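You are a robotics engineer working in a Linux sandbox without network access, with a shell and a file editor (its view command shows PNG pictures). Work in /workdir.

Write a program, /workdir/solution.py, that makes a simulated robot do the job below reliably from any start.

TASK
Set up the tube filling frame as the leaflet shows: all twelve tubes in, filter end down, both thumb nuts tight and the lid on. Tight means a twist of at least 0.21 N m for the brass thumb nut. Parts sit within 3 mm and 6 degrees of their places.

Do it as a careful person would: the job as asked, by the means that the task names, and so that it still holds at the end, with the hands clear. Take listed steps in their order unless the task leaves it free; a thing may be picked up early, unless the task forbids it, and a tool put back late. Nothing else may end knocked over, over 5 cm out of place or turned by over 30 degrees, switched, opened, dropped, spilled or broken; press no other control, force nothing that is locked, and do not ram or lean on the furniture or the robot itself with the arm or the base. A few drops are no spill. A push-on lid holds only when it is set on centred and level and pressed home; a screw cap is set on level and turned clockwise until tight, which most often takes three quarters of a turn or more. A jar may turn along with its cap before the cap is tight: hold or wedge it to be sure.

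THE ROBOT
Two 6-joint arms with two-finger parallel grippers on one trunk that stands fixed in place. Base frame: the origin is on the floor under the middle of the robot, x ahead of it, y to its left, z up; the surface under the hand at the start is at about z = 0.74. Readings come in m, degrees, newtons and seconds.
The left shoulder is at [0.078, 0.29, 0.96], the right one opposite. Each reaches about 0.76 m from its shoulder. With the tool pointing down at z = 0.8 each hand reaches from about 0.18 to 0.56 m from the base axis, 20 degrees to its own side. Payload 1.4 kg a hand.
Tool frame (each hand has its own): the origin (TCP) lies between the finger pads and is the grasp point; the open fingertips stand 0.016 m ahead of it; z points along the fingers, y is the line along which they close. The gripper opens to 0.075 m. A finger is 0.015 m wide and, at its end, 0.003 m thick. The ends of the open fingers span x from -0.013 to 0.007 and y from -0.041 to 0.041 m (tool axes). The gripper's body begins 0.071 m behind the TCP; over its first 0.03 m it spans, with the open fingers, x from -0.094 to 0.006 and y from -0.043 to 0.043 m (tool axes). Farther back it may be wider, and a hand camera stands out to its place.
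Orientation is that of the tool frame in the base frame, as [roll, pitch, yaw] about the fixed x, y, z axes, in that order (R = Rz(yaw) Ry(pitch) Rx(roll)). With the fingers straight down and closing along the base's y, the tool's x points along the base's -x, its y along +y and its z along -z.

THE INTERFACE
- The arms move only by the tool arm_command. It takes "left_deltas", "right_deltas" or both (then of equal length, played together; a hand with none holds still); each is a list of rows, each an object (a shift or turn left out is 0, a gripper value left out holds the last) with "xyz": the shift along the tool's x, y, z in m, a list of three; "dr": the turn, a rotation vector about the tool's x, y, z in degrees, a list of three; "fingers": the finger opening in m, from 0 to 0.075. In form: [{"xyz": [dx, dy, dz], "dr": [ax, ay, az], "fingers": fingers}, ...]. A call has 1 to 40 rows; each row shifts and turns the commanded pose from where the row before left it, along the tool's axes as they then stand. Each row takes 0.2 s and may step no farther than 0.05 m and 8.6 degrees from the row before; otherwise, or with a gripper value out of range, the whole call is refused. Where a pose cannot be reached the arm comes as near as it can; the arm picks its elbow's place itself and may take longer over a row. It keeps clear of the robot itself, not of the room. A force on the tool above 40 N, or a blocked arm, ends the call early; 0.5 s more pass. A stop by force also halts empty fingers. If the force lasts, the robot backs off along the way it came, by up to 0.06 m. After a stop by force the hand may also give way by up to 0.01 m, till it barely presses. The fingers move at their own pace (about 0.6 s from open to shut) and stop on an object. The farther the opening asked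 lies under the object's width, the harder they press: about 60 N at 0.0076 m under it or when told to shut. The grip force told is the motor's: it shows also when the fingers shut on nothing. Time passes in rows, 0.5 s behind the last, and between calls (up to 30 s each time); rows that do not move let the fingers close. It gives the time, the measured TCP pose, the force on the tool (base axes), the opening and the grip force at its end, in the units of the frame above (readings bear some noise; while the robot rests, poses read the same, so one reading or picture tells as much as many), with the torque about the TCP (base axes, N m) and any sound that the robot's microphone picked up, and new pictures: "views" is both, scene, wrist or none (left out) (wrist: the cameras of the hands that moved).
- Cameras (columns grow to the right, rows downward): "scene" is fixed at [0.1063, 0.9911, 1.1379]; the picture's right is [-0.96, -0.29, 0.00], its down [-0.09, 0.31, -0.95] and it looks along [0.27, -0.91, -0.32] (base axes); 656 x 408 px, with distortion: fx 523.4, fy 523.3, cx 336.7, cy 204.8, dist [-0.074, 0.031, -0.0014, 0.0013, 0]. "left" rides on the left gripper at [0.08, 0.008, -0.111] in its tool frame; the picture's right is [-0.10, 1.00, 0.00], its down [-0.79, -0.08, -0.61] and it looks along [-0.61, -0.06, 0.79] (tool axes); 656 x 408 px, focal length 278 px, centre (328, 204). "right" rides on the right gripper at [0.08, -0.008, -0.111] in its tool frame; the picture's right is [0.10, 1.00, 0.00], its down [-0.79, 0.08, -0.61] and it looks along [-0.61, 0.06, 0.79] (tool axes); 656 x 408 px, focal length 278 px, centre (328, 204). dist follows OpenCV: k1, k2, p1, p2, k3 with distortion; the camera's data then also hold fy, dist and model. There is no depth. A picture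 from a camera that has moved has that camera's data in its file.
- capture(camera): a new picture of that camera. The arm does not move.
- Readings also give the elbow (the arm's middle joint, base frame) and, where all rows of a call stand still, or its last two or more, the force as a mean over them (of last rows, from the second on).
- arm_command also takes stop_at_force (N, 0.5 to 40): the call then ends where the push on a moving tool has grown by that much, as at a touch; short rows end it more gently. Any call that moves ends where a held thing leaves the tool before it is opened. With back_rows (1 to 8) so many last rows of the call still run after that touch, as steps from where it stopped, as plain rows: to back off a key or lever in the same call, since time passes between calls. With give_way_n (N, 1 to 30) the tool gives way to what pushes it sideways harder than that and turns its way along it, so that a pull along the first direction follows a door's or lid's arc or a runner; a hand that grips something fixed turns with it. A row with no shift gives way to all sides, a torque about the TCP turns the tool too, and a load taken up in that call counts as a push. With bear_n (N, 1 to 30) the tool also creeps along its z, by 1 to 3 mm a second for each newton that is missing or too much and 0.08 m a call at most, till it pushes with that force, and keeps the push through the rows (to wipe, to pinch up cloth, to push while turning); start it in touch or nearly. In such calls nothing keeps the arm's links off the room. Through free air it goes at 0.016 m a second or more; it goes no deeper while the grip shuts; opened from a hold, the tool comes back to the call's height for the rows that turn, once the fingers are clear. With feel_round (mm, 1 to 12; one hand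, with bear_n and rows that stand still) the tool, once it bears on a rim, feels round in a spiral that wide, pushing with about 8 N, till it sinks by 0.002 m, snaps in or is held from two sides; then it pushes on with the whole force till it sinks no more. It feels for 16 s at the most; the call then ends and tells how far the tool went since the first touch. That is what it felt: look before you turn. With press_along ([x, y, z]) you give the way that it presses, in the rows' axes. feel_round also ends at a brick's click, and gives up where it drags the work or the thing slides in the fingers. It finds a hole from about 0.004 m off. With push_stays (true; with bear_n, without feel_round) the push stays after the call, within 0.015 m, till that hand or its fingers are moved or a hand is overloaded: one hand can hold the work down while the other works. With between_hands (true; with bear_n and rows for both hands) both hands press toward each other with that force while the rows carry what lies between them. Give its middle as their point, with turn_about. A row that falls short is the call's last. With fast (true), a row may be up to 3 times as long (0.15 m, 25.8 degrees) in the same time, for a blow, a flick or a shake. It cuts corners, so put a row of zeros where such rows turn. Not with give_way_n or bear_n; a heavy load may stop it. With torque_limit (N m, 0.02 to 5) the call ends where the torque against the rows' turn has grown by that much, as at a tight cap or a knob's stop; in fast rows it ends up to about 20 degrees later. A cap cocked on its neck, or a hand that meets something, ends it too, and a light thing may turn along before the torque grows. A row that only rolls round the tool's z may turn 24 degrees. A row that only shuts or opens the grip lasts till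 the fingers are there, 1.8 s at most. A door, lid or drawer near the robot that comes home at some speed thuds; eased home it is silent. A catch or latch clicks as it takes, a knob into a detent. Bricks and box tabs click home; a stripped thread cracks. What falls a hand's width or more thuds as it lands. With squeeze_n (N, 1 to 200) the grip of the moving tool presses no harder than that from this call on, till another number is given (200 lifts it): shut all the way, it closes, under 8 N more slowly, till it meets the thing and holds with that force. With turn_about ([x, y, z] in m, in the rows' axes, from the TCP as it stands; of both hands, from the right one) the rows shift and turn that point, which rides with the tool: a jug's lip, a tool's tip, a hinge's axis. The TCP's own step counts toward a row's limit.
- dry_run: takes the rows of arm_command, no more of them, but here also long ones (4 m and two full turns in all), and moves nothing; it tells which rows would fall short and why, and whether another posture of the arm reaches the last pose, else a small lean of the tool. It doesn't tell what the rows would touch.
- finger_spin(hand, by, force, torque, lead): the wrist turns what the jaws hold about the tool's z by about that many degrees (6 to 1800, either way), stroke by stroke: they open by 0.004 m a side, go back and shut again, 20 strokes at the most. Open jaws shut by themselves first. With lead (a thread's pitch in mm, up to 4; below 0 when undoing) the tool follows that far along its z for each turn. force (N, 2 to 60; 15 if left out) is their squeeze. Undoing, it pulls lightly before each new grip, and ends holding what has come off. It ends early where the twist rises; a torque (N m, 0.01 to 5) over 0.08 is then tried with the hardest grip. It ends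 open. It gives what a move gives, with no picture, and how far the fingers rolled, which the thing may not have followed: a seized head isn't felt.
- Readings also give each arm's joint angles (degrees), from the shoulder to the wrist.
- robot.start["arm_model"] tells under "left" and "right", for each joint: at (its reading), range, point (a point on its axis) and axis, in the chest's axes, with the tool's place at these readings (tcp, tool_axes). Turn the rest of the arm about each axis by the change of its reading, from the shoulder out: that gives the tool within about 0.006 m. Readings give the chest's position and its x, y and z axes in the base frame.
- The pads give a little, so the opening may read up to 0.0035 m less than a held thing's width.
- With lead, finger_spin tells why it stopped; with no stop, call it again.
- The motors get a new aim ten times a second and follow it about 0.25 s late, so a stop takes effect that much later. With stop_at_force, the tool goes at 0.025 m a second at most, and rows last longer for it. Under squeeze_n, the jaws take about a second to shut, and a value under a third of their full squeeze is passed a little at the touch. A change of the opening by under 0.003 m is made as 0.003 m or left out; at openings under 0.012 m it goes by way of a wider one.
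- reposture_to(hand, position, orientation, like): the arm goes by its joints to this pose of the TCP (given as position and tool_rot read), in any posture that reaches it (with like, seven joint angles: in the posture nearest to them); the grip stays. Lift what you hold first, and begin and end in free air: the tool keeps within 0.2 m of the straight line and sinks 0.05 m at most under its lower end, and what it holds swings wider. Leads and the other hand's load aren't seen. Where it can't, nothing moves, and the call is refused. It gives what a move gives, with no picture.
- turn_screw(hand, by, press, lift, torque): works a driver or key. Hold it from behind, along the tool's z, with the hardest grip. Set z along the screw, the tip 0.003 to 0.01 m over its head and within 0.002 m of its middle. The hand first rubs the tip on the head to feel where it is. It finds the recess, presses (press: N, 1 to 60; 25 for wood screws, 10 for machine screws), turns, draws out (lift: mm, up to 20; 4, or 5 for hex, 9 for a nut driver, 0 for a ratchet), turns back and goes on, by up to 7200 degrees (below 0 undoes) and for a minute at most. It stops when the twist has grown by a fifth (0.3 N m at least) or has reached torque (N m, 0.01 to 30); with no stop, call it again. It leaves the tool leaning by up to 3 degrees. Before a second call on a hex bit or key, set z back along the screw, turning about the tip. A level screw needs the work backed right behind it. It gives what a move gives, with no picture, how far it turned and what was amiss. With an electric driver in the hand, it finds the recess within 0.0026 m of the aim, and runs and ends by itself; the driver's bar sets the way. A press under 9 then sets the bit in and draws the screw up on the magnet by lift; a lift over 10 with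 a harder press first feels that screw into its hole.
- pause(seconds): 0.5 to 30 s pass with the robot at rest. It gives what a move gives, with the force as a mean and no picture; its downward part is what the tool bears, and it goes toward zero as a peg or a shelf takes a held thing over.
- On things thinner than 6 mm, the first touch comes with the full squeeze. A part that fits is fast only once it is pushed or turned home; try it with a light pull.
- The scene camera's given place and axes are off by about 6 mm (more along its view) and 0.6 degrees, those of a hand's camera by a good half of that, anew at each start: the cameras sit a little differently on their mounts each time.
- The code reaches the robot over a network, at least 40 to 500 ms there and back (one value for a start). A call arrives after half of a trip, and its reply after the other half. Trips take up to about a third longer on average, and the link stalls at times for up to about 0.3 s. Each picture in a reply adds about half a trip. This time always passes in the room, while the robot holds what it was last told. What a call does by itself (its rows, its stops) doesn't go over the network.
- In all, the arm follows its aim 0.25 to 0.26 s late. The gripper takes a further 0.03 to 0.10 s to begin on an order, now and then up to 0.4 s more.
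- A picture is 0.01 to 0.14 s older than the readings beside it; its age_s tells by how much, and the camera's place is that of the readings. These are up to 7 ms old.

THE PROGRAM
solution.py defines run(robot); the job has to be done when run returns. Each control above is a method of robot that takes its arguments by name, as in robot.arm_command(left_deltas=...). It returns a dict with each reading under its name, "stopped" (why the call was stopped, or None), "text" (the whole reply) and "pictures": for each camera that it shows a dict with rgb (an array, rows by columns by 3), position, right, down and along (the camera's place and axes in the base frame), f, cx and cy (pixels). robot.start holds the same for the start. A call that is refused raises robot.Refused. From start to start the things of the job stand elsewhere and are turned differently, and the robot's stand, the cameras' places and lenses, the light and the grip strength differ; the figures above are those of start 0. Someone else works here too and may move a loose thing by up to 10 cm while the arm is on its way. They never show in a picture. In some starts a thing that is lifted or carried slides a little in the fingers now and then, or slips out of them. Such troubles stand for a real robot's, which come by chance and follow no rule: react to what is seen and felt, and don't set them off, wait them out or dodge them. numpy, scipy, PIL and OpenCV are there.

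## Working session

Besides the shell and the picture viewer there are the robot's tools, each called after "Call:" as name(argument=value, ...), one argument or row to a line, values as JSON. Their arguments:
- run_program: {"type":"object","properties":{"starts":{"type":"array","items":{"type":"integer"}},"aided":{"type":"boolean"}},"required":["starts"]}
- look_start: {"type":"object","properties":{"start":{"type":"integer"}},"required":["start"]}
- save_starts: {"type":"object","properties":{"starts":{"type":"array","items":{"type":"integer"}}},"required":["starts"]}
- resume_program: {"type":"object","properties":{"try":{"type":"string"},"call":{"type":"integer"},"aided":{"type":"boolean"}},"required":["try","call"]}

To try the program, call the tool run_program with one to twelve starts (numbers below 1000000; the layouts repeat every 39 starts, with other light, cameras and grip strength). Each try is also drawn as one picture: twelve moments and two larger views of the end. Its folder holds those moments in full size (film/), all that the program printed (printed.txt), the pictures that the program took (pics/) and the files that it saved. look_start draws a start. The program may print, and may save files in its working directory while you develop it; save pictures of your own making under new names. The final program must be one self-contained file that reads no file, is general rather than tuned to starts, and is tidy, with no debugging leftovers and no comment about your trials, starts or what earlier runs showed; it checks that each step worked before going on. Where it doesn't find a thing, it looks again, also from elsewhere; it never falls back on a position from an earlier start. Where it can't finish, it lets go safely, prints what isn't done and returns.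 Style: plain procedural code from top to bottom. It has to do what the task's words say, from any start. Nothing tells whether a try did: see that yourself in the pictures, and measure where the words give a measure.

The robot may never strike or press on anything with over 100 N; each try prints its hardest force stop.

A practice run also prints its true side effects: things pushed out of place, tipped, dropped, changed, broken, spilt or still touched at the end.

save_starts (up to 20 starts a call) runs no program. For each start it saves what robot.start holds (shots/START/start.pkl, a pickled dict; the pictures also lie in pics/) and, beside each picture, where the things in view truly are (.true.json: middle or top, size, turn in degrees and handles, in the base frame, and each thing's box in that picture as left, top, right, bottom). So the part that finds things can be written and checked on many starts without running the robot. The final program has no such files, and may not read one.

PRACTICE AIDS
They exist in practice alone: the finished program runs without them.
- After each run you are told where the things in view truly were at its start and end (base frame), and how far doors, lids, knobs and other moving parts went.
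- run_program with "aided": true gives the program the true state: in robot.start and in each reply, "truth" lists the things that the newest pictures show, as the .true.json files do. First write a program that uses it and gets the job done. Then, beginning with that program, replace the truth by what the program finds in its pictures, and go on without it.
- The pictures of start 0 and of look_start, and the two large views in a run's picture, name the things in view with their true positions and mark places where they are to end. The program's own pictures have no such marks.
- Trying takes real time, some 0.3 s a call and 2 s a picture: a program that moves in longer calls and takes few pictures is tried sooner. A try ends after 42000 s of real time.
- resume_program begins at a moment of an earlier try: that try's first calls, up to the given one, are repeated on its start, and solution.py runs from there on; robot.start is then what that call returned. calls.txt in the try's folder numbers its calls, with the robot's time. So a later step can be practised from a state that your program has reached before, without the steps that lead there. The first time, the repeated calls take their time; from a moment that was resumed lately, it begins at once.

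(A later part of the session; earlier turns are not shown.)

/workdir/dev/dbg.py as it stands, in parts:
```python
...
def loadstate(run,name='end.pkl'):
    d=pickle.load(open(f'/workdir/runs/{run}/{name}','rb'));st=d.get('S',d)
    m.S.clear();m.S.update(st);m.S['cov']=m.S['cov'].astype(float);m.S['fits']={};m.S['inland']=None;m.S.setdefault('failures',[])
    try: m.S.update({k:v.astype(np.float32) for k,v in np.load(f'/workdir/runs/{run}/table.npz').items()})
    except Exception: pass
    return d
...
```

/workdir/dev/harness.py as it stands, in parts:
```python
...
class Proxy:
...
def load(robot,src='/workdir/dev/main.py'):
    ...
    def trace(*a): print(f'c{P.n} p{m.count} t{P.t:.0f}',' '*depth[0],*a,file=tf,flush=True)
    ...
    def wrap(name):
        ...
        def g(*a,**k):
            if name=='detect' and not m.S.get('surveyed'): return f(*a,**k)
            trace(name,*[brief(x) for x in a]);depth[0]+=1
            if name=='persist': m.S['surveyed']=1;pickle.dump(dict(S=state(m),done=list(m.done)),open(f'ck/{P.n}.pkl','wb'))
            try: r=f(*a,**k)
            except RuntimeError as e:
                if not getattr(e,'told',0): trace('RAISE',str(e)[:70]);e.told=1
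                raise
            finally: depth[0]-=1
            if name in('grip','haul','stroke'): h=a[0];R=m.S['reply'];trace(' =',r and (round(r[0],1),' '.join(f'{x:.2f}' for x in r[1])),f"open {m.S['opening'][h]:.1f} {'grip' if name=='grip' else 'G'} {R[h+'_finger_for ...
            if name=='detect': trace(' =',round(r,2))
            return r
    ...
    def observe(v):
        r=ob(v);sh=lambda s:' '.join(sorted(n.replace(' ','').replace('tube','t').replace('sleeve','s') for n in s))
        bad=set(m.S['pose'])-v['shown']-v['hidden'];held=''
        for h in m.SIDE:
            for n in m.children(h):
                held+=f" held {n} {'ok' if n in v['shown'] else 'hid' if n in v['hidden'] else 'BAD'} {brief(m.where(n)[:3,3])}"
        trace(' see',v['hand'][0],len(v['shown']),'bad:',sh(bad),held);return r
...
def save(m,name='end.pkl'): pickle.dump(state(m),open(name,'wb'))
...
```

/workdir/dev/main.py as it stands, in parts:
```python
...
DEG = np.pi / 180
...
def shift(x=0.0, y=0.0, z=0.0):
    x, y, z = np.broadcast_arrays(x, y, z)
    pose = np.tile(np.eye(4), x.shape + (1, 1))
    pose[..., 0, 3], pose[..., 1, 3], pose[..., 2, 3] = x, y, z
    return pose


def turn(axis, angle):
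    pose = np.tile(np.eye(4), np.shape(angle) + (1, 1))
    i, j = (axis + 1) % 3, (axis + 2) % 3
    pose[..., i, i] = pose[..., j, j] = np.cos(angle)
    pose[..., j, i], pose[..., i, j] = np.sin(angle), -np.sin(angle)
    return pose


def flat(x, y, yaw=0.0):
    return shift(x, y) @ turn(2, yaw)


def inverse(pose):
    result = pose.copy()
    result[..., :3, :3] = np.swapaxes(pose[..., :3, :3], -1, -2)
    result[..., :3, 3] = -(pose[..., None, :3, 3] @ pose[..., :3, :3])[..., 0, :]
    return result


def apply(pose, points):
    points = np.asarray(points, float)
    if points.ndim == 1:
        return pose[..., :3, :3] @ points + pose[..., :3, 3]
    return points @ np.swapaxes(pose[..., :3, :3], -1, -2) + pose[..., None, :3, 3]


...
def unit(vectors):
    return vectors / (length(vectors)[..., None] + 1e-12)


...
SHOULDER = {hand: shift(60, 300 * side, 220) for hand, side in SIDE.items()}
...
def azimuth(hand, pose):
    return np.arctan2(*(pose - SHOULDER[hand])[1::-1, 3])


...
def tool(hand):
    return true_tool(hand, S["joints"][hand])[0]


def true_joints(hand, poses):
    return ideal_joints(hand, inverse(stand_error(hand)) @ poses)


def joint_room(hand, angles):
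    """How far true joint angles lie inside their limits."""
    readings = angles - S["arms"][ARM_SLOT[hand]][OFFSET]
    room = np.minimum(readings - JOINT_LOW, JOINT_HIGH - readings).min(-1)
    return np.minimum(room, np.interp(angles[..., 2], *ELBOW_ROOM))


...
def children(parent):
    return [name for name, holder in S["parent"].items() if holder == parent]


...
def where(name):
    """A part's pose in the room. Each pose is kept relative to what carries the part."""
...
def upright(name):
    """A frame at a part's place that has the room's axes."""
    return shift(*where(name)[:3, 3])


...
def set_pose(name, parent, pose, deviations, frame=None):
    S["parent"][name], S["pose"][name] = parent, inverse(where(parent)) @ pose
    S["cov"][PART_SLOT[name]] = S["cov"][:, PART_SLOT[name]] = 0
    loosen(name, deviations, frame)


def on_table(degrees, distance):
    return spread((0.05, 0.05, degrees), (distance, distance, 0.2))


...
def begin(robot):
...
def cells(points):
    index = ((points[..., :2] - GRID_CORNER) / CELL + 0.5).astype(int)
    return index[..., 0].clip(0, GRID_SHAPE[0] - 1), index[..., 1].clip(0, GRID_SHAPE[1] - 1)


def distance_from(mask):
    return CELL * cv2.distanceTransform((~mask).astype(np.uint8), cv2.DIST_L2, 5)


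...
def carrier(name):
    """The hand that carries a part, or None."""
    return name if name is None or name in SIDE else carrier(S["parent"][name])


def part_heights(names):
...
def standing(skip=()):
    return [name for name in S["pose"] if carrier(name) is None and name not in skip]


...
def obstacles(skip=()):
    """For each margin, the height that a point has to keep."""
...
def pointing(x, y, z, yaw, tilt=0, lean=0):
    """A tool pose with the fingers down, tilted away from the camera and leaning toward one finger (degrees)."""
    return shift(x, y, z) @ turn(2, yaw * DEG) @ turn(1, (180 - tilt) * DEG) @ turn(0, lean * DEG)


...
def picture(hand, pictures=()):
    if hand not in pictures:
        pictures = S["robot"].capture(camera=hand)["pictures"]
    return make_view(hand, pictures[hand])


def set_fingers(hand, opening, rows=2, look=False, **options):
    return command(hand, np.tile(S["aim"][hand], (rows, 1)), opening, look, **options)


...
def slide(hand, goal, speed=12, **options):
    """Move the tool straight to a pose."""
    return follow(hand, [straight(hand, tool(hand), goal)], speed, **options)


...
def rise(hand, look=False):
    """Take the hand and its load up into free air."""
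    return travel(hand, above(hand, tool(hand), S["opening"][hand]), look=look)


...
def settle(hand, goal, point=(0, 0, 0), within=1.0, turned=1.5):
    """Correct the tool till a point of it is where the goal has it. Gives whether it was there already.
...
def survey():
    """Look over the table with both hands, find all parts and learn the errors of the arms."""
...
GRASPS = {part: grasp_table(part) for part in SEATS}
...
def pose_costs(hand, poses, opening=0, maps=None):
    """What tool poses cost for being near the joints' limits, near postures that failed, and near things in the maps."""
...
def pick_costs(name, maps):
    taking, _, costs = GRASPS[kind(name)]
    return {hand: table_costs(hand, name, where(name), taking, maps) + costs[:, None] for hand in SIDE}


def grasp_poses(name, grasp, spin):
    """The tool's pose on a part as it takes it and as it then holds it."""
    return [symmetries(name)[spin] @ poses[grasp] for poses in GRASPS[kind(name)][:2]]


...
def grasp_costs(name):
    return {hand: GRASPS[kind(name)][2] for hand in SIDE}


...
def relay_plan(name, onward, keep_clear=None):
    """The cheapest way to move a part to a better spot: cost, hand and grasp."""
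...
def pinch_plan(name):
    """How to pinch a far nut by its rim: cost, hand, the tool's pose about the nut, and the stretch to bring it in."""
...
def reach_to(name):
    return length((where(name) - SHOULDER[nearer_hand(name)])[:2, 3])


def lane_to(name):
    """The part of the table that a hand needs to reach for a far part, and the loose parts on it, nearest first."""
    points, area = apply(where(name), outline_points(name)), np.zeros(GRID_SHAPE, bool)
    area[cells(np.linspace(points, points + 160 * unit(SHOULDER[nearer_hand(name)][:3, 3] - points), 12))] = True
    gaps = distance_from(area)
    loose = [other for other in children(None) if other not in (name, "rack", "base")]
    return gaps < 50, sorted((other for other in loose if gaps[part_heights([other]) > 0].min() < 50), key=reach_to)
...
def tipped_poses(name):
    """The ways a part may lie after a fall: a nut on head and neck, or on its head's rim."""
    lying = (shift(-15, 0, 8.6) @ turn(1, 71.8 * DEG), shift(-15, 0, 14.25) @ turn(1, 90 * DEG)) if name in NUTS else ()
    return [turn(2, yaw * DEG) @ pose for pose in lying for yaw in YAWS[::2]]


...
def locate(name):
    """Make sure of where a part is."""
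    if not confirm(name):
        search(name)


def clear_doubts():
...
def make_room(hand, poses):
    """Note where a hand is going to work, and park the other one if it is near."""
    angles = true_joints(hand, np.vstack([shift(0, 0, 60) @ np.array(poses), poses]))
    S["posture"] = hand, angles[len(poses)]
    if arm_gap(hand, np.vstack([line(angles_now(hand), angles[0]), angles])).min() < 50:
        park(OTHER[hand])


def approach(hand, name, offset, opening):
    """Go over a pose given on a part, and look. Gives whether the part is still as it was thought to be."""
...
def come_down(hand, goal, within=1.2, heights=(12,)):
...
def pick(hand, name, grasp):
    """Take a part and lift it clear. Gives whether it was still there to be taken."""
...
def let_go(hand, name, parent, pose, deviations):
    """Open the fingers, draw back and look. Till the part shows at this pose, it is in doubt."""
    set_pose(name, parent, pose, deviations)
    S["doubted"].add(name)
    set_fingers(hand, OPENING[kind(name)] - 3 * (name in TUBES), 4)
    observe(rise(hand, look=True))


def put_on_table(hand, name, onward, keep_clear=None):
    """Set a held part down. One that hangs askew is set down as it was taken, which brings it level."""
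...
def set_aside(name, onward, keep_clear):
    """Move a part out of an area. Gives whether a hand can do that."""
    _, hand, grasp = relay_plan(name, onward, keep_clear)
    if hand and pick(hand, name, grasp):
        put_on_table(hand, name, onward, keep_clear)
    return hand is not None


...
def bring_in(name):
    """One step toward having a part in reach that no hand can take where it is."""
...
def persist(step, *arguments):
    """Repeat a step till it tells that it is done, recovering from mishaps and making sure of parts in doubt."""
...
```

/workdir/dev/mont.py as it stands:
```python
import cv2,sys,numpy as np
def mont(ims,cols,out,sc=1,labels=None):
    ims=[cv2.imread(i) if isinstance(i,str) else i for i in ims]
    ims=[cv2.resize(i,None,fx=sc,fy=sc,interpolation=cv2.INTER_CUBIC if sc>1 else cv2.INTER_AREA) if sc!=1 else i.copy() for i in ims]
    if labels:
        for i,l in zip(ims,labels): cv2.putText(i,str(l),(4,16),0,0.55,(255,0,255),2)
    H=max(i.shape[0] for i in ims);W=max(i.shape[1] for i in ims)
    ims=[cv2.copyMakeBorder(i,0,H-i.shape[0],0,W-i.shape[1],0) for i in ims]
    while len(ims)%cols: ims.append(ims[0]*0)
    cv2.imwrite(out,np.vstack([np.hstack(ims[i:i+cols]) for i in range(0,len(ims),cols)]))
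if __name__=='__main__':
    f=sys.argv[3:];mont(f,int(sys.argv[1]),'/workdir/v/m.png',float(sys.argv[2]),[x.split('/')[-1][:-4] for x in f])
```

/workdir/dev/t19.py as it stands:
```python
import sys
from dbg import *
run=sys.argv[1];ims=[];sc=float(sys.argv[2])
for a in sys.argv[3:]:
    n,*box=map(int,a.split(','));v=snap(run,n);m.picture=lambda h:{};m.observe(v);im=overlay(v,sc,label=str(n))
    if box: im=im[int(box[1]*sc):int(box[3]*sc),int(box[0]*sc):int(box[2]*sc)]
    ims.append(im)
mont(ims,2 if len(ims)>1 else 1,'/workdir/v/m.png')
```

Call:
run_program(
  starts=[254,293,332,371,410,234,235,236],
  aided=true,
)

```text
start 254: the program ran to its end; ended at 66 s after 17 calls; force stops 0; side effects: none; picture: runs/042_start254/film.png
truly, at the start (base frame, m): filling frame base middle [0.613, 0.108, 0.816], turned -174.0 degrees; red rubber pad middle [0.657, 0.412, 0.744], turned 106.0 degrees; white tube block middle [0.547, 0.213, 0.755], turned 179.0 degrees; cork-tipped tube middle [0.464, 0.492, 0.796], turned -76.0 degrees; cork-tipped tube middle [0.472, 0.461, 0.796], turned -76.0 degrees; cork-tipped tube middle [0.48, 0.43, 0.796], turned -76.0 degrees; cork-tipped tube middle [0.488, 0.399, 0.796], turned -76.0 degrees; cork-tipped tube middle [0.496, 0.368, 0.796], turned -76.0 degrees; cork-tipped tube middle [0.504, 0.337, 0.796], turned -76.0 degrees; cork-tipped tube middle [0.429, 0.483, 0.796], turned -76.0 degrees; cork-tipped tube middle [0.437, 0.452, 0.796], turned -76.0 degrees; cork-tipped tube middle [0.445, 0.421, 0.796], turned -76.0 degrees; cork-tipped tube middle [0.453, 0.39, 0.796], turned -76.0 degrees; cork-tipped tube middle [0.461, 0.359, 0.796], turned -76.0 degrees; cork-tipped tube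 middle [0.469, 0.328, 0.796], turned -76.0 degrees; black sleeve middle [0.419, 0.071, 0.775], turned -29.0 degrees
truly, at the end (base frame, m): filling frame base middle [0.613, 0.108, 0.816], turned -174.0 degrees; red rubber pad middle [0.657, 0.412, 0.744], turned 106.0 degrees; white tube block middle [0.547, 0.213, 0.755], turned 179.0 degrees; cork-tipped tube middle [0.464, 0.492, 0.796], turned -76.0 degrees; cork-tipped tube middle [0.472, 0.461, 0.796], turned -76.0 degrees; cork-tipped tube middle [0.48, 0.43, 0.796], turned -76.0 degrees; cork-tipped tube middle [0.488, 0.399, 0.796], turned -76.0 degrees; cork-tipped tube middle [0.496, 0.368, 0.796], turned -76.0 degrees; cork-tipped tube middle [0.504, 0.337, 0.796], turned -76.0 degrees; cork-tipped tube middle [0.429, 0.483, 0.796], turned -76.0 degrees; cork-tipped tube middle [0.437, 0.452, 0.796], turned -76.0 degrees; cork-tipped tube middle [0.445, 0.421, 0.796], turned -76.0 degrees; cork-tipped tube middle [0.453, 0.39, 0.796], turned -76.0 degrees; cork-tipped tube middle [0.461, 0.359, 0.796], turned -76.0 degrees; cork-tipped tube middle [0.469, 0.328, 0.796], turned -76.0 degrees; black sleeve middle [0.419, 0.071, 0.775], turned -29.0 degrees
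)
                      ~~~~~~^^^^^^^^^
  File "/workdir/runs/042_start254/main_used.py", line 72, in length
    return np.linalg.norm(vectors, axis=-1)
           ~~~~~~~~~~~~~~^^^^^^^^^^^^^^^^^^
    s = (x.conj() * x).real
         ~~~~~~^^
TypeError: loop of ufunc does not support argument 0 of type NoneType which has no callable conjugate method

[]

start 293: the program ran to its end; ended at 64 s after 17 calls; force stops 0; side effects: none; picture: runs/042_start293/film.png
truly, at the start (base frame, m): filling frame base middle [0.613, 0.108, 0.816], turned -174.0 degrees; red rubber pad middle [0.657, 0.412, 0.744], turned 106.0 degrees; white tube block middle [0.547, 0.213, 0.755], turned 179.0 degrees; cork-tipped tube middle [0.464, 0.492, 0.796], turned -76.0 degrees; cork-tipped tube middle [0.472, 0.461, 0.796], turned -76.0 degrees; cork-tipped tube middle [0.48, 0.43, 0.796], turned -76.0 degrees; cork-tipped tube middle [0.488, 0.399, 0.796], turned -76.0 degrees; cork-tipped tube middle [0.496, 0.368, 0.796], turned -76.0 degrees; cork-tipped tube middle [0.504, 0.337, 0.796], turned -76.0 degrees; cork-tipped tube middle [0.429, 0.483, 0.796], turned -76.0 degrees; cork-tipped tube middle [0.437, 0.452, 0.796], turned -76.0 degrees; cork-tipped tube middle [0.445, 0.421, 0.796], turned -76.0 degrees; cork-tipped tube middle [0.453, 0.39, 0.796], turned -76.0 degrees; cork-tipped tube middle [0.461, 0.359, 0.796], turned -76.0 degrees; cork-tipped tube middle [0.469, 0.328, 0.796], turned -76.0 degrees; black sleeve middle [0.419, 0.071, 0.775], turned -29.0 degrees
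truly, at the end (base frame, m): filling frame base middle [0.613, 0.108, 0.816], turned -174.0 degrees; red rubber pad middle [0.657, 0.412, 0.744], turned 106.0 degrees; white tube block middle [0.547, 0.213, 0.755], turned 179.0 degrees; cork-tipped tube middle [0.464, 0.492, 0.796], turned -76.0 degrees; cork-tipped tube middle [0.472, 0.461, 0.796], turned -76.0 degrees; cork-tipped tube middle [0.48, 0.43, 0.796], turned -76.0 degrees; cork-tipped tube middle [0.488, 0.399, 0.796], turned -76.0 degrees; cork-tipped tube middle [0.496, 0.368, 0.796], turned -76.0 degrees; cork-tipped tube middle [0.504, 0.337, 0.796], turned -76.0 degrees; cork-tipped tube middle [0.429, 0.483, 0.796], turned -76.0 degrees; cork-tipped tube middle [0.437, 0.452, 0.796], turned -76.0 degrees; cork-tipped tube middle [0.445, 0.421, 0.796], turned -76.0 degrees; cork-tipped tube middle [0.453, 0.39, 0.796], turned -76.0 degrees; cork-tipped tube middle [0.461, 0.359, 0.796], turned -76.0 degrees; cork-tipped tube middle [0.469, 0.328, 0.796], turned -76.0 degrees; black sleeve middle [0.419, 0.071, 0.775], turned -29.0 degrees
)
                      ~~~~~~^^^^^^^^^
  File "/workdir/runs/042_start293/main_used.py", line 72, in length
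    return np.linalg.norm(vectors, axis=-1)
           ~~~~~~~~~~~~~~^^^^^^^^^^^^^^^^^^
    s = (x.conj() * x).real
         ~~~~~~^^
TypeError: loop of ufunc does not support argument 0 of type NoneType which has no callable conjugate method

[]

start 332: the program ran to its end; ended at 63 s after 17 calls; force stops 0; side effects: none; picture: runs/042_start332/film.png
truly, at the start (base frame, m): filling frame base middle [0.613, 0.108, 0.816], turned -174.0 degrees; red rubber pad middle [0.657, 0.412, 0.744], turned 106.0 degrees; white tube block middle [0.547, 0.213, 0.755], turned 179.0 degrees; cork-tipped tube middle [0.464, 0.492, 0.796], turned -76.0 degrees; cork-tipped tube middle [0.472, 0.461, 0.796], turned -76.0 degrees; cork-tipped tube middle [0.48, 0.43, 0.796], turned -76.0 degrees; cork-tipped tube middle [0.488, 0.399, 0.796], turned -76.0 degrees; cork-tipped tube middle [0.496, 0.368, 0.796], turned -76.0 degrees; cork-tipped tube middle [0.504, 0.337, 0.796], turned -76.0 degrees; cork-tipped tube middle [0.429, 0.483, 0.796], turned -76.0 degrees; cork-tipped tube middle [0.437, 0.452, 0.796], turned -76.0 degrees; cork-tipped tube middle [0.445, 0.421, 0.796], turned -76.0 degrees; cork-tipped tube middle [0.453, 0.39, 0.796], turned -76.0 degrees; cork-tipped tube middle [0.461, 0.359, 0.796], turned -76.0 degrees; cork-tipped tube middle [0.469, 0.328, 0.796], turned -76.0 degrees; black sleeve middle [0.419, 0.071, 0.775], turned -29.0 degrees
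truly, at the end (base frame, m): filling frame base middle [0.613, 0.108, 0.816], turned -174.0 degrees; red rubber pad middle [0.657, 0.412, 0.744], turned 106.0 degrees; white tube block middle [0.547, 0.213, 0.755], turned 179.0 degrees; cork-tipped tube middle [0.464, 0.492, 0.796], turned -76.0 degrees; cork-tipped tube middle [0.472, 0.461, 0.796], turned -76.0 degrees; cork-tipped tube middle [0.48, 0.43, 0.796], turned -76.0 degrees; cork-tipped tube middle [0.488, 0.399, 0.796], turned -76.0 degrees; cork-tipped tube middle [0.496, 0.368, 0.796], turned -76.0 degrees; cork-tipped tube middle [0.504, 0.337, 0.796], turned -76.0 degrees; cork-tipped tube middle [0.429, 0.483, 0.796], turned -76.0 degrees; cork-tipped tube middle [0.437, 0.452, 0.796], turned -76.0 degrees; cork-tipped tube middle [0.445, 0.421, 0.796], turned -76.0 degrees; cork-tipped tube middle [0.453, 0.39, 0.796], turned -76.0 degrees; cork-tipped tube middle [0.461, 0.359, 0.796], turned -76.0 degrees; cork-tipped tube middle [0.469, 0.328, 0.796], turned -76.0 degrees; black sleeve middle [0.419, 0.071, 0.775], turned -29.0 degrees
)
                      ~~~~~~^^^^^^^^^
  File "/workdir/runs/042_start332/main_used.py", line 72, in length
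    return np.linalg.norm(vectors, axis=-1)
           ~~~~~~~~~~~~~~^^^^^^^^^^^^^^^^^^
    s = (x.conj() * x).real
         ~~~~~~^^
TypeError: loop of ufunc does not support argument 0 of type NoneType which has no callable conjugate method

[]

start 371: the program ran to its end; ended at 64 s after 17 calls; force stops 0; side effects: none; picture: runs/042_start371/film.png
truly, at the start (base frame, m): filling frame base middle [0.613, 0.108, 0.816], turned -174.0 degrees; red rubber pad middle [0.657, 0.412, 0.744], turned 106.0 degrees; white tube block middle [0.547, 0.213, 0.755], turned 179.0 degrees; cork-tipped tube middle [0.464, 0.492, 0.796], turned -76.0 degrees; cork-tipped tube middle [0.472, 0.461, 0.796], turned -76.0 degrees; cork-tipped tube middle [0.48, 0.43, 0.796], turned -76.0 degrees; cork-tipped tube middle [0.488, 0.399, 0.796], turned -76.0 degrees; cork-tipped tube middle [0.496, 0.368, 0.796], turned -76.0 degrees; cork-tipped tube middle [0.504, 0.337, 0.796], turned -76.0 degrees; cork-tipped tube middle [0.429, 0.483, 0.796], turned -76.0 degrees; cork-tipped tube middle [0.437, 0.452, 0.796], turned -76.0 degrees; cork-tipped tube middle [0.445, 0.421, 0.796], turned -76.0 degrees; cork-tipped tube middle [0.453, 0.39, 0.796], turned -76.0 degrees; cork-tipped tube middle [0.461, 0.359, 0.796], turned -76.0 degrees; cork-tipped tube middle [0.469, 0.328, 0.796], turned -76.0 degrees; black sleeve middle [0.419, 0.071, 0.775], turned -29.0 degrees
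truly, at the end (base frame, m): filling frame base middle [0.613, 0.108, 0.816], turned -174.0 degrees; red rubber pad middle [0.657, 0.412, 0.744], turned 106.0 degrees; white tube block middle [0.547, 0.213, 0.755], turned 179.0 degrees; cork-tipped tube middle [0.464, 0.492, 0.796], turned -76.0 degrees; cork-tipped tube middle [0.472, 0.461, 0.796], turned -76.0 degrees; cork-tipped tube middle [0.48, 0.43, 0.796], turned -76.0 degrees; cork-tipped tube middle [0.488, 0.399, 0.796], turned -76.0 degrees; cork-tipped tube middle [0.496, 0.368, 0.796], turned -76.0 degrees; cork-tipped tube middle [0.504, 0.337, 0.796], turned -76.0 degrees; cork-tipped tube middle [0.429, 0.483, 0.796], turned -76.0 degrees; cork-tipped tube middle [0.437, 0.452, 0.796], turned -76.0 degrees; cork-tipped tube middle [0.445, 0.421, 0.796], turned -76.0 degrees; cork-tipped tube middle [0.453, 0.39, 0.796], turned -76.0 degrees; cork-tipped tube middle [0.461, 0.359, 0.796], turned -76.0 degrees; cork-tipped tube middle [0.469, 0.328, 0.796], turned -76.0 degrees; black sleeve middle [0.419, 0.071, 0.775], turned -29.0 degrees
)
                      ~~~~~~^^^^^^^^^
  File "/workdir/runs/042_start371/main_used.py", line 72, in length
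    return np.linalg.norm(vectors, axis=-1)
           ~~~~~~~~~~~~~~^^^^^^^^^^^^^^^^^^
    s = (x.conj() * x).real
         ~~~~~~^^
TypeError: loop of ufunc does not support argument 0 of type NoneType which has no callable conjugate method

[]

start 410: the program ran to its end; ended at 62 s after 17 calls; force stops 0; side effects: none; picture: runs/042_start410/film.png
truly, at the start (base frame, m): filling frame base middle [0.613, 0.108, 0.816], turned -174.0 degrees; red rubber pad middle [0.657, 0.412, 0.744], turned 106.0 degrees; white tube block middle [0.547, 0.213, 0.755], turned 179.0 degrees; cork-tipped tube middle [0.464, 0.492, 0.796], turned -76.0 degrees; cork-tipped tube middle [0.472, 0.461, 0.796], turned -76.0 degrees; cork-tipped tube middle [0.48, 0.43, 0.796], turned -76.0 degrees; cork-tipped tube middle [0.488, 0.399, 0.796], turned -76.0 degrees; cork-tipped tube middle [0.496, 0.368, 0.796], turned -76.0 degrees; cork-tipped tube middle [0.504, 0.337, 0.796], turned -76.0 degrees; cork-tipped tube middle [0.429, 0.483, 0.796], turned -76.0 degrees; cork-tipped tube middle [0.437, 0.452, 0.796], turned -76.0 degrees; cork-tipped tube middle [0.445, 0.421, 0.796], turned -76.0 degrees; cork-tipped tube middle [0.453, 0.39, 0.796], turned -76.0 degrees; cork-tipped tube middle [0.461, 0.359, 0.796], turned -76.0 degrees; cork-tipped tube middle [0.469, 0.328, 0.796], turned -76.0 degrees; black sleeve middle [0.419, 0.071, 0.775], turned -29.0 degrees
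truly, at the end (base frame, m): filling frame base middle [0.613, 0.108, 0.816], turned -174.0 degrees; red rubber pad middle [0.657, 0.412, 0.744], turned 106.0 degrees; white tube block middle [0.547, 0.213, 0.755], turned 179.0 degrees; cork-tipped tube middle [0.464, 0.492, 0.796], turned -76.0 degrees; cork-tipped tube middle [0.472, 0.461, 0.796], turned -76.0 degrees; cork-tipped tube middle [0.48, 0.43, 0.796], turned -76.0 degrees; cork-tipped tube middle [0.488, 0.399, 0.796], turned -76.0 degrees; cork-tipped tube middle [0.496, 0.368, 0.796], turned -76.0 degrees; cork-tipped tube middle [0.504, 0.337, 0.796], turned -76.0 degrees; cork-tipped tube middle [0.429, 0.483, 0.796], turned -76.0 degrees; cork-tipped tube middle [0.437, 0.452, 0.796], turned -76.0 degrees; cork-tipped tube middle [0.445, 0.421, 0.796], turned -76.0 degrees; cork-tipped tube middle [0.453, 0.39, 0.796], turned -76.0 degrees; cork-tipped tube middle [0.461, 0.359, 0.796], turned -76.0 degrees; cork-tipped tube middle [0.469, 0.328, 0.796], turned -76.0 degrees; black sleeve middle [0.419, 0.071, 0.775], turned -29.0 degrees
)
                      ~~~~~~^^^^^^^^^
  File "/workdir/runs/042_start410/main_used.py", line 72, in length
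    return np.linalg.norm(vectors, axis=-1)
           ~~~~~~~~~~~~~~^^^^^^^^^^^^^^^^^^
    s = (x.conj() * x).real
         ~~~~~~^^
TypeError: loop of ufunc does not support argument 0 of type NoneType which has no callable conjugate method

[]

start 234: the program ran to its end; ended at 129 s after 33 calls; force stops 0; side effects: none; picture: runs/042_start234/film.png
truly, at the start (base frame, m): filling frame base middle [0.391, -0.006, 0.816], turned -179.0 degrees; red rubber pad middle [0.568, 0.364, 0.744], turned -100.0 degrees; white tube block middle [0.447, 0.34, 0.755], turned -98.0 degrees; cork-tipped tube middle [0.317, 0.347, 0.796], turned -81.0 degrees; cork-tipped tube middle [0.322, 0.315, 0.796], turned -81.0 degrees; cork-tipped tube middle [0.327, 0.284, 0.796], turned -81.0 degrees; cork-tipped tube middle [0.331, 0.252, 0.796], turned -81.0 degrees; cork-tipped tube middle [0.336, 0.221, 0.796], turned -81.0 degrees; cork-tipped tube middle [0.341, 0.189, 0.796], turned -81.0 degrees; cork-tipped tube middle [0.281, 0.341, 0.796], turned -81.0 degrees; cork-tipped tube middle [0.286, 0.31, 0.796], turned -81.0 degrees; cork-tipped tube middle [0.291, 0.278, 0.796], turned -81.0 degrees; cork-tipped tube middle [0.296, 0.247, 0.796], turned -81.0 degrees; cork-tipped tube middle [0.301, 0.215, 0.796], turned -81.0 degrees; cork-tipped tube middle [0.306, 0.183, 0.796], turned -81.0 degrees; black sleeve middle [0.399, 0.164, 0.775], turned 71.0 degrees
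truly, at the end (base frame, m): filling frame base middle [0.391, -0.006, 0.816], turned -179.0 degrees; red rubber pad middle [0.568, 0.364, 0.744], turned -100.0 degrees; white tube block middle [0.447, 0.34, 0.755], turned -98.0 degrees; cork-tipped tube middle [0.317, 0.347, 0.796], turned -81.0 degrees; cork-tipped tube middle [0.322, 0.315, 0.796], turned -81.0 degrees; cork-tipped tube middle [0.327, 0.284, 0.796], turned -81.0 degrees; cork-tipped tube middle [0.331, 0.252, 0.796], turned -81.0 degrees; cork-tipped tube middle [0.336, 0.221, 0.796], turned -81.0 degrees; cork-tipped tube middle [0.341, 0.189, 0.796], turned -81.0 degrees; cork-tipped tube middle [0.281, 0.341, 0.796], turned -81.0 degrees; cork-tipped tube middle [0.286, 0.31, 0.796], turned -81.0 degrees; cork-tipped tube middle [0.291, 0.278, 0.796], turned -81.0 degrees; cork-tipped tube middle [0.296, 0.247, 0.796], turned -81.0 degrees; cork-tipped tube middle [0.301, 0.215, 0.796], turned -81.0 degrees; cork-tipped tube middle [0.306, 0.183, 0.796], turned -81.0 degrees; black sleeve middle [0.399, 0.164, 0.775], turned 71.0 degrees
['notip', 'z1.0ok', 'notip', 'z1.0ok']

start 235: the program ran to its end; ended at 106 s after 29 calls; force stops 0; side effects: none; picture: runs/042_start235/film.png
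truly, at the start (base frame, m): filling frame base middle [0.406, 0.12, 0.816], turned -12.0 degrees; red rubber pad middle [0.622, 0.27, 0.744], turned -90.0 degrees; white tube block middle [0.449, 0.402, 0.755], turned -99.0 degrees; cork-tipped tube middle [0.318, 0.404, 0.796], turned -81.0 degrees; cork-tipped tube middle [0.323, 0.372, 0.796], turned -81.0 degrees; cork-tipped tube middle [0.328, 0.34, 0.796], turned -81.0 degrees; cork-tipped tube middle [0.332, 0.309, 0.796], turned -81.0 degrees; cork-tipped tube middle [0.337, 0.277, 0.796], turned -81.0 degrees; cork-tipped tube middle [0.342, 0.246, 0.796], turned -81.0 degrees; cork-tipped tube middle [0.283, 0.398, 0.796], turned -81.0 degrees; cork-tipped tube middle [0.287, 0.367, 0.796], turned -81.0 degrees; cork-tipped tube middle [0.292, 0.335, 0.796], turned -81.0 degrees; cork-tipped tube middle [0.297, 0.303, 0.796], turned -81.0 degrees; cork-tipped tube middle [0.302, 0.272, 0.796], turned -81.0 degrees; cork-tipped tube middle [0.306, 0.24, 0.796], turned -81.0 degrees; black sleeve middle [0.427, -0.294, 0.775], turned 18.0 degrees
truly, at the end (base frame, m): filling frame base middle [0.406, 0.12, 0.816], turned -12.0 degrees; red rubber pad middle [0.622, 0.27, 0.744], turned -90.0 degrees; white tube block middle [0.449, 0.402, 0.755], turned -99.0 degrees; cork-tipped tube middle [0.318, 0.404, 0.796], turned -81.0 degrees; cork-tipped tube middle [0.323, 0.372, 0.796], turned -81.0 degrees; cork-tipped tube middle [0.328, 0.34, 0.796], turned -81.0 degrees; cork-tipped tube middle [0.332, 0.309, 0.796], turned -81.0 degrees; cork-tipped tube middle [0.337, 0.277, 0.796], turned -81.0 degrees; cork-tipped tube middle [0.342, 0.246, 0.796], turned -81.0 degrees; cork-tipped tube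 middle [0.283, 0.398, 0.796], turned -81.0 degrees; cork-tipped tube middle [0.287, 0.367, 0.796], turned -81.0 degrees; cork-tipped tube middle [0.292, 0.335, 0.796], turned -81.0 degrees; cork-tipped tube middle [0.297, 0.303, 0.796], turned -81.0 degrees; cork-tipped tube middle [0.302, 0.272, 0.796], turned -81.0 degrees; cork-tipped tube middle [0.306, 0.24, 0.796], turned -81.0 degrees; black sleeve middle [0.427, -0.294, 0.775], turned 18.0 degrees
['notip', 'z1.0ok', 'notip', 'z1.0ok']

start 236: the program ran to its end; ended at 104 s after 29 calls; force stops 0; side effects: none; picture: runs/042_start236/film.png
truly, at the start (base frame, m): filling frame base middle [0.384, 0.164, 0.816], turned 88.0 degrees; red rubber pad middle [0.585, 0.437, 0.744], turned -89.0 degrees; white tube block middle [0.504, 0.476, 0.755], turned -90.0 degrees; cork-tipped tube middle [0.387, 0.512, 0.796], turned -113.0 degrees; cork-tipped tube middle [0.374, 0.483, 0.796], turned -113.0 degrees; cork-tipped tube middle [0.362, 0.454, 0.796], turned -113.0 degrees; cork-tipped tube middle [0.349, 0.424, 0.796], turned -113.0 degrees; cork-tipped tube middle [0.336, 0.395, 0.796], turned -113.0 degrees; cork-tipped tube middle [0.324, 0.365, 0.796], turned -113.0 degrees; cork-tipped tube middle [0.354, 0.527, 0.796], turned -113.0 degrees; cork-tipped tube middle [0.341, 0.497, 0.796], turned -113.0 degrees; cork-tipped tube middle [0.328, 0.468, 0.796], turned -113.0 degrees; cork-tipped tube middle [0.316, 0.439, 0.796], turned -113.0 degrees; cork-tipped tube middle [0.303, 0.409, 0.796], turned -113.0 degrees; cork-tipped tube middle [0.291, 0.38, 0.796], turned -113.0 degrees; black sleeve middle [0.433, -0.269, 0.775], turned -169.0 degrees
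truly, at the end (base frame, m): filling frame base middle [0.384, 0.164, 0.816], turned 88.0 degrees; red rubber pad middle [0.585, 0.437, 0.744], turned -89.0 degrees; white tube block middle [0.504, 0.476, 0.755], turned -90.0 degrees; cork-tipped tube middle [0.387, 0.512, 0.796], turned -113.0 degrees; cork-tipped tube middle [0.374, 0.483, 0.796], turned -113.0 degrees; cork-tipped tube middle [0.362, 0.454, 0.796], turned -113.0 degrees; cork-tipped tube middle [0.349, 0.424, 0.796], turned -113.0 degrees; cork-tipped tube middle [0.336, 0.395, 0.796], turned -113.0 degrees; cork-tipped tube middle [0.324, 0.365, 0.796], turned -113.0 degrees; cork-tipped tube middle [0.354, 0.527, 0.796], turned -113.0 degrees; cork-tipped tube middle [0.341, 0.497, 0.796], turned -113.0 degrees; cork-tipped tube middle [0.328, 0.468, 0.796], turned -113.0 degrees; cork-tipped tube middle [0.316, 0.439, 0.796], turned -113.0 degrees; cork-tipped tube middle [0.303, 0.409, 0.796], turned -113.0 degrees; cork-tipped tube middle [0.291, 0.38, 0.796], turned -113.0 degrees; black sleeve middle [0.433, -0.269, 0.775], turned -169.0 degrees
['z1.0ok', 'notip', 'z1.0ok', 'notip']
```

```bash
cd /workdir/dev; export PYTHONPATH=.:$PYTHONPATH; cut -c1-110 ../runs/042_start235/trace.txt | head -20; cat mock.py; python3 t19.py 042_start235 1 17 18 19 20
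```

```text
c18 p17 t80   see r 2 bad:  
c22 p17 t90  locate nut 2
c22 p17 t90   confirm nut 2
c23 p18 t92    detect ({}) nut 2 [ 610.5 -369.9] 130 (<-15,0,9>,<-13,-7,9>,<-8,-13,9>,<-0,-15,9>)
c23 p18 t92     = 0.86
c23 p18 t92     see r 2 bad:  
c23 p18 t92  TIPPED 1.0
c23 p18 t92  persist <lambda> nut 2
c24 p19 t95   see r 2 bad:  
c28 p19 t104  locate nut 2
c28 p19 t104   confirm nut 2
c29 p20 t106     see r 2 bad:  
c29 p20 t106  TIPPED 1.0
c29 p20 t106  persist <lambda> nut 2
import pickle,numpy as np
from scipy.spatial.transform import Rotation as Ro
class Mock:
    Refused=ValueError
    def __init__(s,m,n=0):
        s.m=m;s.start=pickle.load(open(f'/workdir/shots/{n}/start.pkl','rb'));s.r=dict(s.start);s.calls=0;s.t=0;s.hook=None
    def reply(s,hands=()):
        return dict(s.r,stopped=None,text='',time_s=s.t,pictures={h:s.start['pictures'][h] for h in hands})
    def capture(s,camera): return s.reply([camera])
    def arm_command(s,views='none',**k):
        s.calls+=1;hands=[]
        for h in('left','right'):
            if h+'_deltas' not in k: continue
            rows=k[h+'_deltas'];assert 1<=len(rows)<=40;hands.append(h)
            R=Ro.from_euler('xyz',s.r[h+'_tool_rot'],degrees=True);p=np.array(s.r[h+'_position'])
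            for w in rows:
                d,a=np.array(w.get('xyz',[0,0,0])),np.array(w.get('dr',[0,0,0]))
                assert np.linalg.norm(d)<=.05 and np.linalg.norm(a)<=8.6,(d,a)
                p=p+R.apply(d);R=R*Ro.from_rotvec(a,degrees=True)
                if 'fingers' in w: assert 0<=w['fingers']<=.075;s.r[h+'_opening']=w['fingers']
            s.r[h+'_position']=list(p);s.r[h+'_tool_rot']=list(R.as_euler('xyz',degrees=True));s.t+=.2*len(rows)+.7
        if s.hook: s.hook(k)
        return s.reply(hands if views=='wrist' else ())
```

View /workdir/v/m.png

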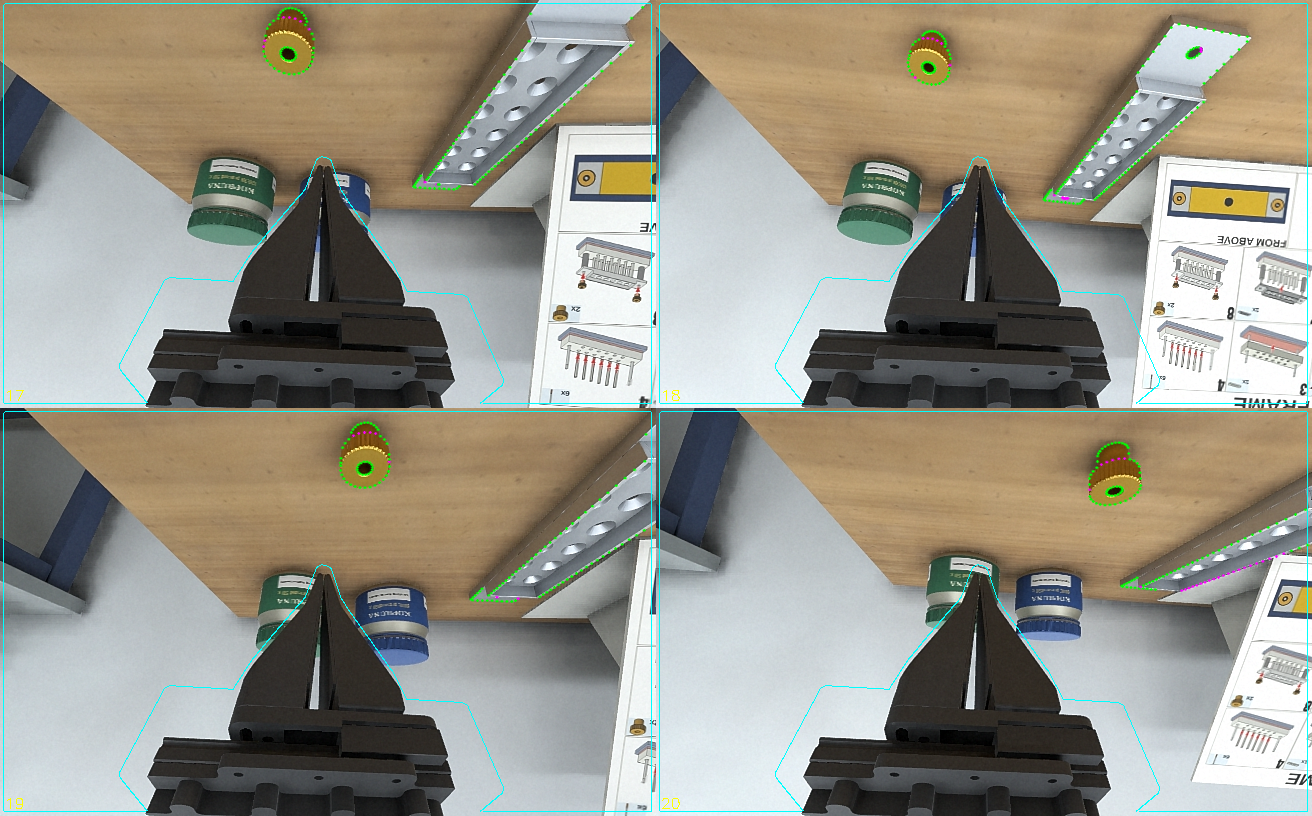

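```bash
cd /workdir/dev; export PYTHONPATH=.:$PYTHONPATH; cat > t68.py <<'E'
from dbg import *
loadstate('041_start215','ck/633.pkl');DEG=m.DEG;h='right'
print(m.reach_to('nut 1'))
az=m.azimuth(h,m.where('nut 1'))
for tilt,z,r,back in ((69,19,14.25,8),(66,14,14.25,12),(63,9,9,6),(69,10,9,6)):
  for roll in (90,-90):
    out=[]
    for slant in (10,15,20,25,30,35,40,50):
        best=0
        for sg in (1,-1):
            g=m.pointing(0,0,0,az/DEG+sg*slant,tilt)@m.turn(2,roll*DEG);n=g[:3,0]
            if n[:2]@(np.cos(az),np.sin(az))>0: continue
            g=m.shift(0,0,z+back*np.cos(tilt*DEG))@g@m.shift(-7-r,0,-16+back)
            D=np.arange(640,790);P=m.shift(m.SHOULDER[h][0,3]+D*np.cos(az),m.SHOULDER[h][1,3]+D*np.sin(az))@g
            ok=m.joint_room(h,m.true_joints(h,P))>0;best=D[ok].max() if ok.any() else 0
        out.append(int(best))
    print(tilt,z,r,back,roll,out)
# back edge / tip edge
for roll in (30,40,50,60):
  out=[]
  for tilt in (58,61,64,67,70):
    g=m.pointing(0,0,0,az/DEG,tilt)@m.turn(2,roll*DEG)@m.shift(-1,0,-10);D=np.arange(640,790);P=m.shift(m.SHOULDER[h][0,3]+D*np.cos(az),m.SHOULDER[h][1,3]+D*np.sin(az),21)@g
    ok=m.joint_room(h,m.true_joints(h,P))>0;out.append((int(D[ok].max()),round(m.apply(P[0],m.BODY_POINTS*(1,-1,1))[:,2].min())))
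  print('roll',roll,out)
for roll in (0,10,15,20,25,-10,-15,-20,-25):
  out=[]
  for tilt in (54,56,58,60,62):
    g=m.pointing(0,0,0,az/DEG,tilt)@m.turn(2,roll*DEG)@m.shift(-1,0,-10);D=np.arange(640,790);P=m.shift(m.SHOULDER[h][0,3]+D*np.cos(az),m.SHOULDER[h][1,3]+D*np.sin(az),23)@g
    ok=m.joint_room(h,m.true_joints(h,P))>0;out.append((int(D[ok].max()),round(m.apply(P[0],m.BODY_POINTS*(1,-1,1))[:,2].min())))
  print('roll',roll,out)
print(m.HAND_BOXES)
E
python3 t68.py
```

```text
716.7414783685279
69 19 14.25 8 90 [716, 705, 692, 679, 664, 648, 0, 0]
69 19 14.25 8 -90 [715, 704, 692, 678, 663, 648, 0, 0]
66 14 14.25 12 90 [709, 698, 686, 673, 658, 643, 0, 0]
66 14 14.25 12 -90 [708, 697, 685, 672, 657, 642, 0, 0]
63 9 9 6 90 [711, 701, 689, 676, 662, 646, 0, 0]
63 9 9 6 -90 [711, 700, 689, 675, 661, 645, 0, 0]
69 10 9 6 90 [717, 707, 695, 682, 667, 652, 0, 0]
69 10 9 6 -90 [717, 706, 694, 681, 667, 651, 0, 0]
roll 30 [(707, 1), (715, -6), (721, -14), (727, -22), (732, -30)]
roll 40 [(709, 7), (716, 0), (723, -8), (728, -16), (733, -23)]
roll 50 [(711, 15), (718, 8), (724, 0), (729, -7), (734, -14)]
roll 60 [(714, 24), (720, 18), (726, 11), (731, 4), (735, -3)]
roll 0 [(693, 12), (699, 7), (705, 2), (710, -4), (715, -9)]
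roll 10 [(693, 10), (699, 5), (705, 0), (710, -6), (715, -11)]
roll 15 [(693, 10), (699, 5), (705, 0), (711, -6), (716, -11)]
roll 20 [(694, 11), (700, 6), (706, 0), (711, -5), (716, -10)]
roll 25 [(695, 12), (701, 7), (706, 2), (712, -4), (717, -9)]
roll -10 [(693, 13), (699, 7), (705, 2), (710, -3), (715, -9)]
roll -15 [(693, 14), (699, 8), (705, 3), (711, -2), (716, -7)]
roll -20 [(694, 15), (700, 10), (706, 5), (711, 0), (716, -6)]
roll -25 [(695, 18), (701, 12), (706, 7), (711, 2), (716, -3)]
(((-96, -45, -85), (6, 45, -62)), ((-94, -22, -107), (-73, 22, -85)), ((-73, -29, -150), (-15, 29, -85)), ((-15, -12, -130), (76, 18, -114)), ((76, -6, -132), (100, 22, -108)))
```

```bash
cd /workdir/dev; export PYTHONPATH=.:$PYTHONPATH; cat > x_nut.py <<'E'
import harness,numpy as np,traceback
def tip(m,name,rng):
    """take a nut and let it go askew just over the table"""
    S=m.S;tk,hd,_=m.GRASPS['nut']
    for _ in range(3):
        pc=m.pick_costs(name,m.obstacles());hand=min(pc,key=lambda h:pc[h][:4].min())
        if pc[hand][:4].min()>=20: return False
        if m.pick(hand,name,m.grasp_poses(name,*m.best(pc[hand][:4]))): break
    maps=m.obstacles();room=m.distance_from(m.part_heights(m.standing())>0);best=(99,)
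    for i in range(400):
        c=m.flat(*rng.uniform((300,-500),(620,500)),rng.uniform(0,6.28));g=c@m.shift(0,0,9)@m.turn(1,-42*m.DEG)@m.inverse(S['pose'][name])
        if room[m.cells(c[:3,3])]<75 or S['inland'][m.cells(c[:3,3])]<70: continue
        k=m.pose_costs(hand,np.array([g,m.shift(0,0,60)@g]),46,maps).max()
        if k<3: best=(k,g);break
    if best[0]>20: m.put_on_table(hand,name,m.grasp_costs(name));return False
    g=best[1];m.make_room(hand,[g]);m.come_down(hand,g);p=m.where(name);m.let_go(hand,name,None,m.flat(p[0,3],p[1,3]),m.on_table(2,2));return True
def erect(m,name):
    S=m.S;hand=m.carrier(name)
    if hand: m.put_on_table(hand,name,m.grasp_costs(name));return False
    if m.where(name)[2,2]>.9: return True
    c,hand,grasp=m.relay_plan(name,m.grasp_costs(name));m.trace('ERECT',round(c,1),'axis',m.where(name)[:3,2],'reach',round(m.reach_to(name)),hand and np.degrees(np.arccos(-(m.where(name)@grasp[0])[2,2])).round(),hand and np.degrees(np.arcsin(grasp[0][2,0])).round())
    if not hand: raise RuntimeError('no plan')
    m.pick(hand,name,grasp);return False
def clear(m,name):
    for h in m.SIDE:
        for n in m.children(h): m.put_on_table(h,n,m.grasp_costs(n),m.lane_to(name)[0])
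    if m.pinch_plan(name)[1] and not m.lane_to(name)[1]: return True
    lane,ns=m.lane_to(name)
    if not any(m.set_aside(o,m.grasp_costs(o),lane) for o in ns): m.bring_in(ns[0])
def body(m,out,hook=None):
    S=m.S;DEG=m.DEG;far=max(m.NUTS,key=m.reach_to);rng=np.random.default_rng(int(abs(S['mount']['left'][0,3])*1e4)+int(abs(S['arms'][0])*1e6))
    if m.reach_to(far)>700:
        name=far;m.persist(lambda:clear(m,name));home=m.where(name)[:2,3].copy()
        for i in range(12):
            _,hand,hold,stretch=m.pinch_plan(name);back=m.shift(*20*m.unit(stretch));away=-m.unit(stretch);deep=(2,3.5,2,1)[i%4];hold=m.shift(*deep*away)@hold
            def tell(t): R=S['reply'];d=m.apply(m.tool(hand),(1,0,16))-m.where(name)[:3,3];m.trace(' ',t,f"r {d[:2]@away:.1f} l {d[:2]@(-away[1],away[0]):.1f} z {d[2]:.1f} tilt {np.degrees(np.arccos(-m.tool(hand)[2,2])):.0f} open {S['opening'][hand]:.1f}")
            m.trace('PINCH',round(m.reach_to(name)),deep);m.make_room(hand,[m.upright(name)@hold]);m.approach(hand,name,m.inverse(m.where(name))@back@m.upright(name)@hold,26)
            m.come_down(hand,back@m.upright(name)@hold);m.observe(m.picture(hand));m.slide(hand,m.upright(name)@hold,3,rest=2);m.settle(hand,m.upright(name)@hold,(1,0,16),1.2);tell('blind')
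            m.picture(hand);t0=m.tool(hand);mv=home-m.where(name)[:2,3]
            m.set_fingers(hand,0,6,look=True,squeeze_n=20);tell('shut');ok=9<S['opening'][hand]<16 or bool(hook)
            try:
                if ok: m.slide(hand,m.shift(0,0,6)@t0,4);m.slide(hand,m.shift(*-30*away,6)@t0,4,look=True);tell('lift');m.slide(hand,m.shift(*mv,6)@t0,4);m.slide(hand,m.shift(*mv,0)@t0,4,rest=2);tell('down')
            except RuntimeError: tell('LOST');ok=False
            m.set_fingers(hand,26,4,look=True);m.set_pose(name,None,m.shift(*(m.tool(hand)-t0)[:2,3])@m.where(name),m.on_table(2,6))
            m.slide(hand,m.shift(*-25*away,2)@m.tool(hand),6)
            if name not in m.observe(m.rise(hand,look=True))['shown']: m.locate(name)
            up=m.where(name)[2,2]>.9;m.trace('RESULT',ok,up);out.append(f'{deep}:{int(ok)}{int(up)}')
            if not up: break
    name=min(m.NUTS,key=m.reach_to)
    for i in range(5):
        if not tip(m,name,rng): out.append('notip');continue
        if hook: hook(name)
        m.clear_doubts();z=m.where(name)[2,2];m.trace('TIPPED',round(z,2));m.persist(lambda n:erect(m,n),name);out.append(f'z{z:.1f}ok')
def run(robot):
    m,P=harness.load(robot);m.begin(P);m.survey();m.S['surveyed']=1;out=[];m.print=lambda *a:m.trace('PRINT',' '.join(map(str,a))[:60])
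    try: body(m,out)
    except RuntimeError as e: out.append(str(e))
    except Exception: print(traceback.format_exc()[-300:])
    harness.save(m);print(*out)
E
cat > t69.py <<'E'
"""mock run of an experiment's body: t69.py MODULE RUN"""
import sys,build,sim,importlib,traceback
from dbg import *
x=importlib.import_module(sys.argv[1]);out=[];m.trace=lambda *a:a[0] in('ERECT',) and print(*a)
class Done(Exception): pass
def sb():
    rng=np.random.default_rng(1)
    def hook(n): m.S['pose'][n]=m.S['pose'][n]@m.tipped_poses(n)[rng.integers(24)]
    try: x.body(m,out,hook)
    except Exception: traceback.print_exc()
    print(out);sys.exit()
m.station_base=sb;sim.dry(sys.argv[2])
E
python3 t69.py x_nut 042_start254 2>&1 || python3 t69.py x_nut 041_start215 2>&1 | tail -20
```

```text
Traceback (most recent call last):
  File "/workdir/dev/t69.py", line 9, in sb
    try: x.body(m,out,hook)
         ~~~~~~^^^^^^^^^^^^
  File "/workdir/dev/x_nut.py", line 53, in body
    m.clear_doubts();z=m.where(name)[2,2];m.trace('TIPPED',round(z,2));m.persist(lambda n:erect(m,n),name);out.append(f'z{z:.1f}ok')
                                                                       ~~~~~~~~~^^^^^^^^^^^^^^^^^^^^^^^^^^
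  File "/workdir/dev/main.py", line 2221, in persist
    if step(*arguments):
       ~~~~^^^^^^^^^^^^
  File "/workdir/dev/x_nut.py", line 53, in <lambda>
    m.clear_doubts();z=m.where(name)[2,2];m.trace('TIPPED',round(z,2));m.persist(lambda n:erect(m,n),name);out.append(f'z{z:.1f}ok')
                                                                                          ~~~~~^^^^^
  File "/workdir/dev/x_nut.py", line 22, in erect
    if not hand: raise RuntimeError('no plan')
                 ^^^^^^^^^^^^^^^^^^^^^^^^^^^^^
RuntimeError: no plan
ERECT inf axis [ 0.8 -0.5  0.3] reach 521 None None
ERECT inf axis [ 0.8 -0.5  0.3] reach 521 None None
ERECT inf axis [ 0.8 -0.5  0.3] reach 521 None None
ERECT inf axis [ 0.8 -0.5  0.3] reach 521 None None
ERECT inf axis [ 0.8 -0.5  0.3] reach 521 None None
ERECT inf axis [ 0.8 -0.5  0.3] reach 521 None None
['2:11', '3.5:11', '2:11', '1:11', '2:11', '3.5:11', '2:11', '1:11', '2:11', '3.5:11', '2:11', '1:11', 'notip', 'notip']
```

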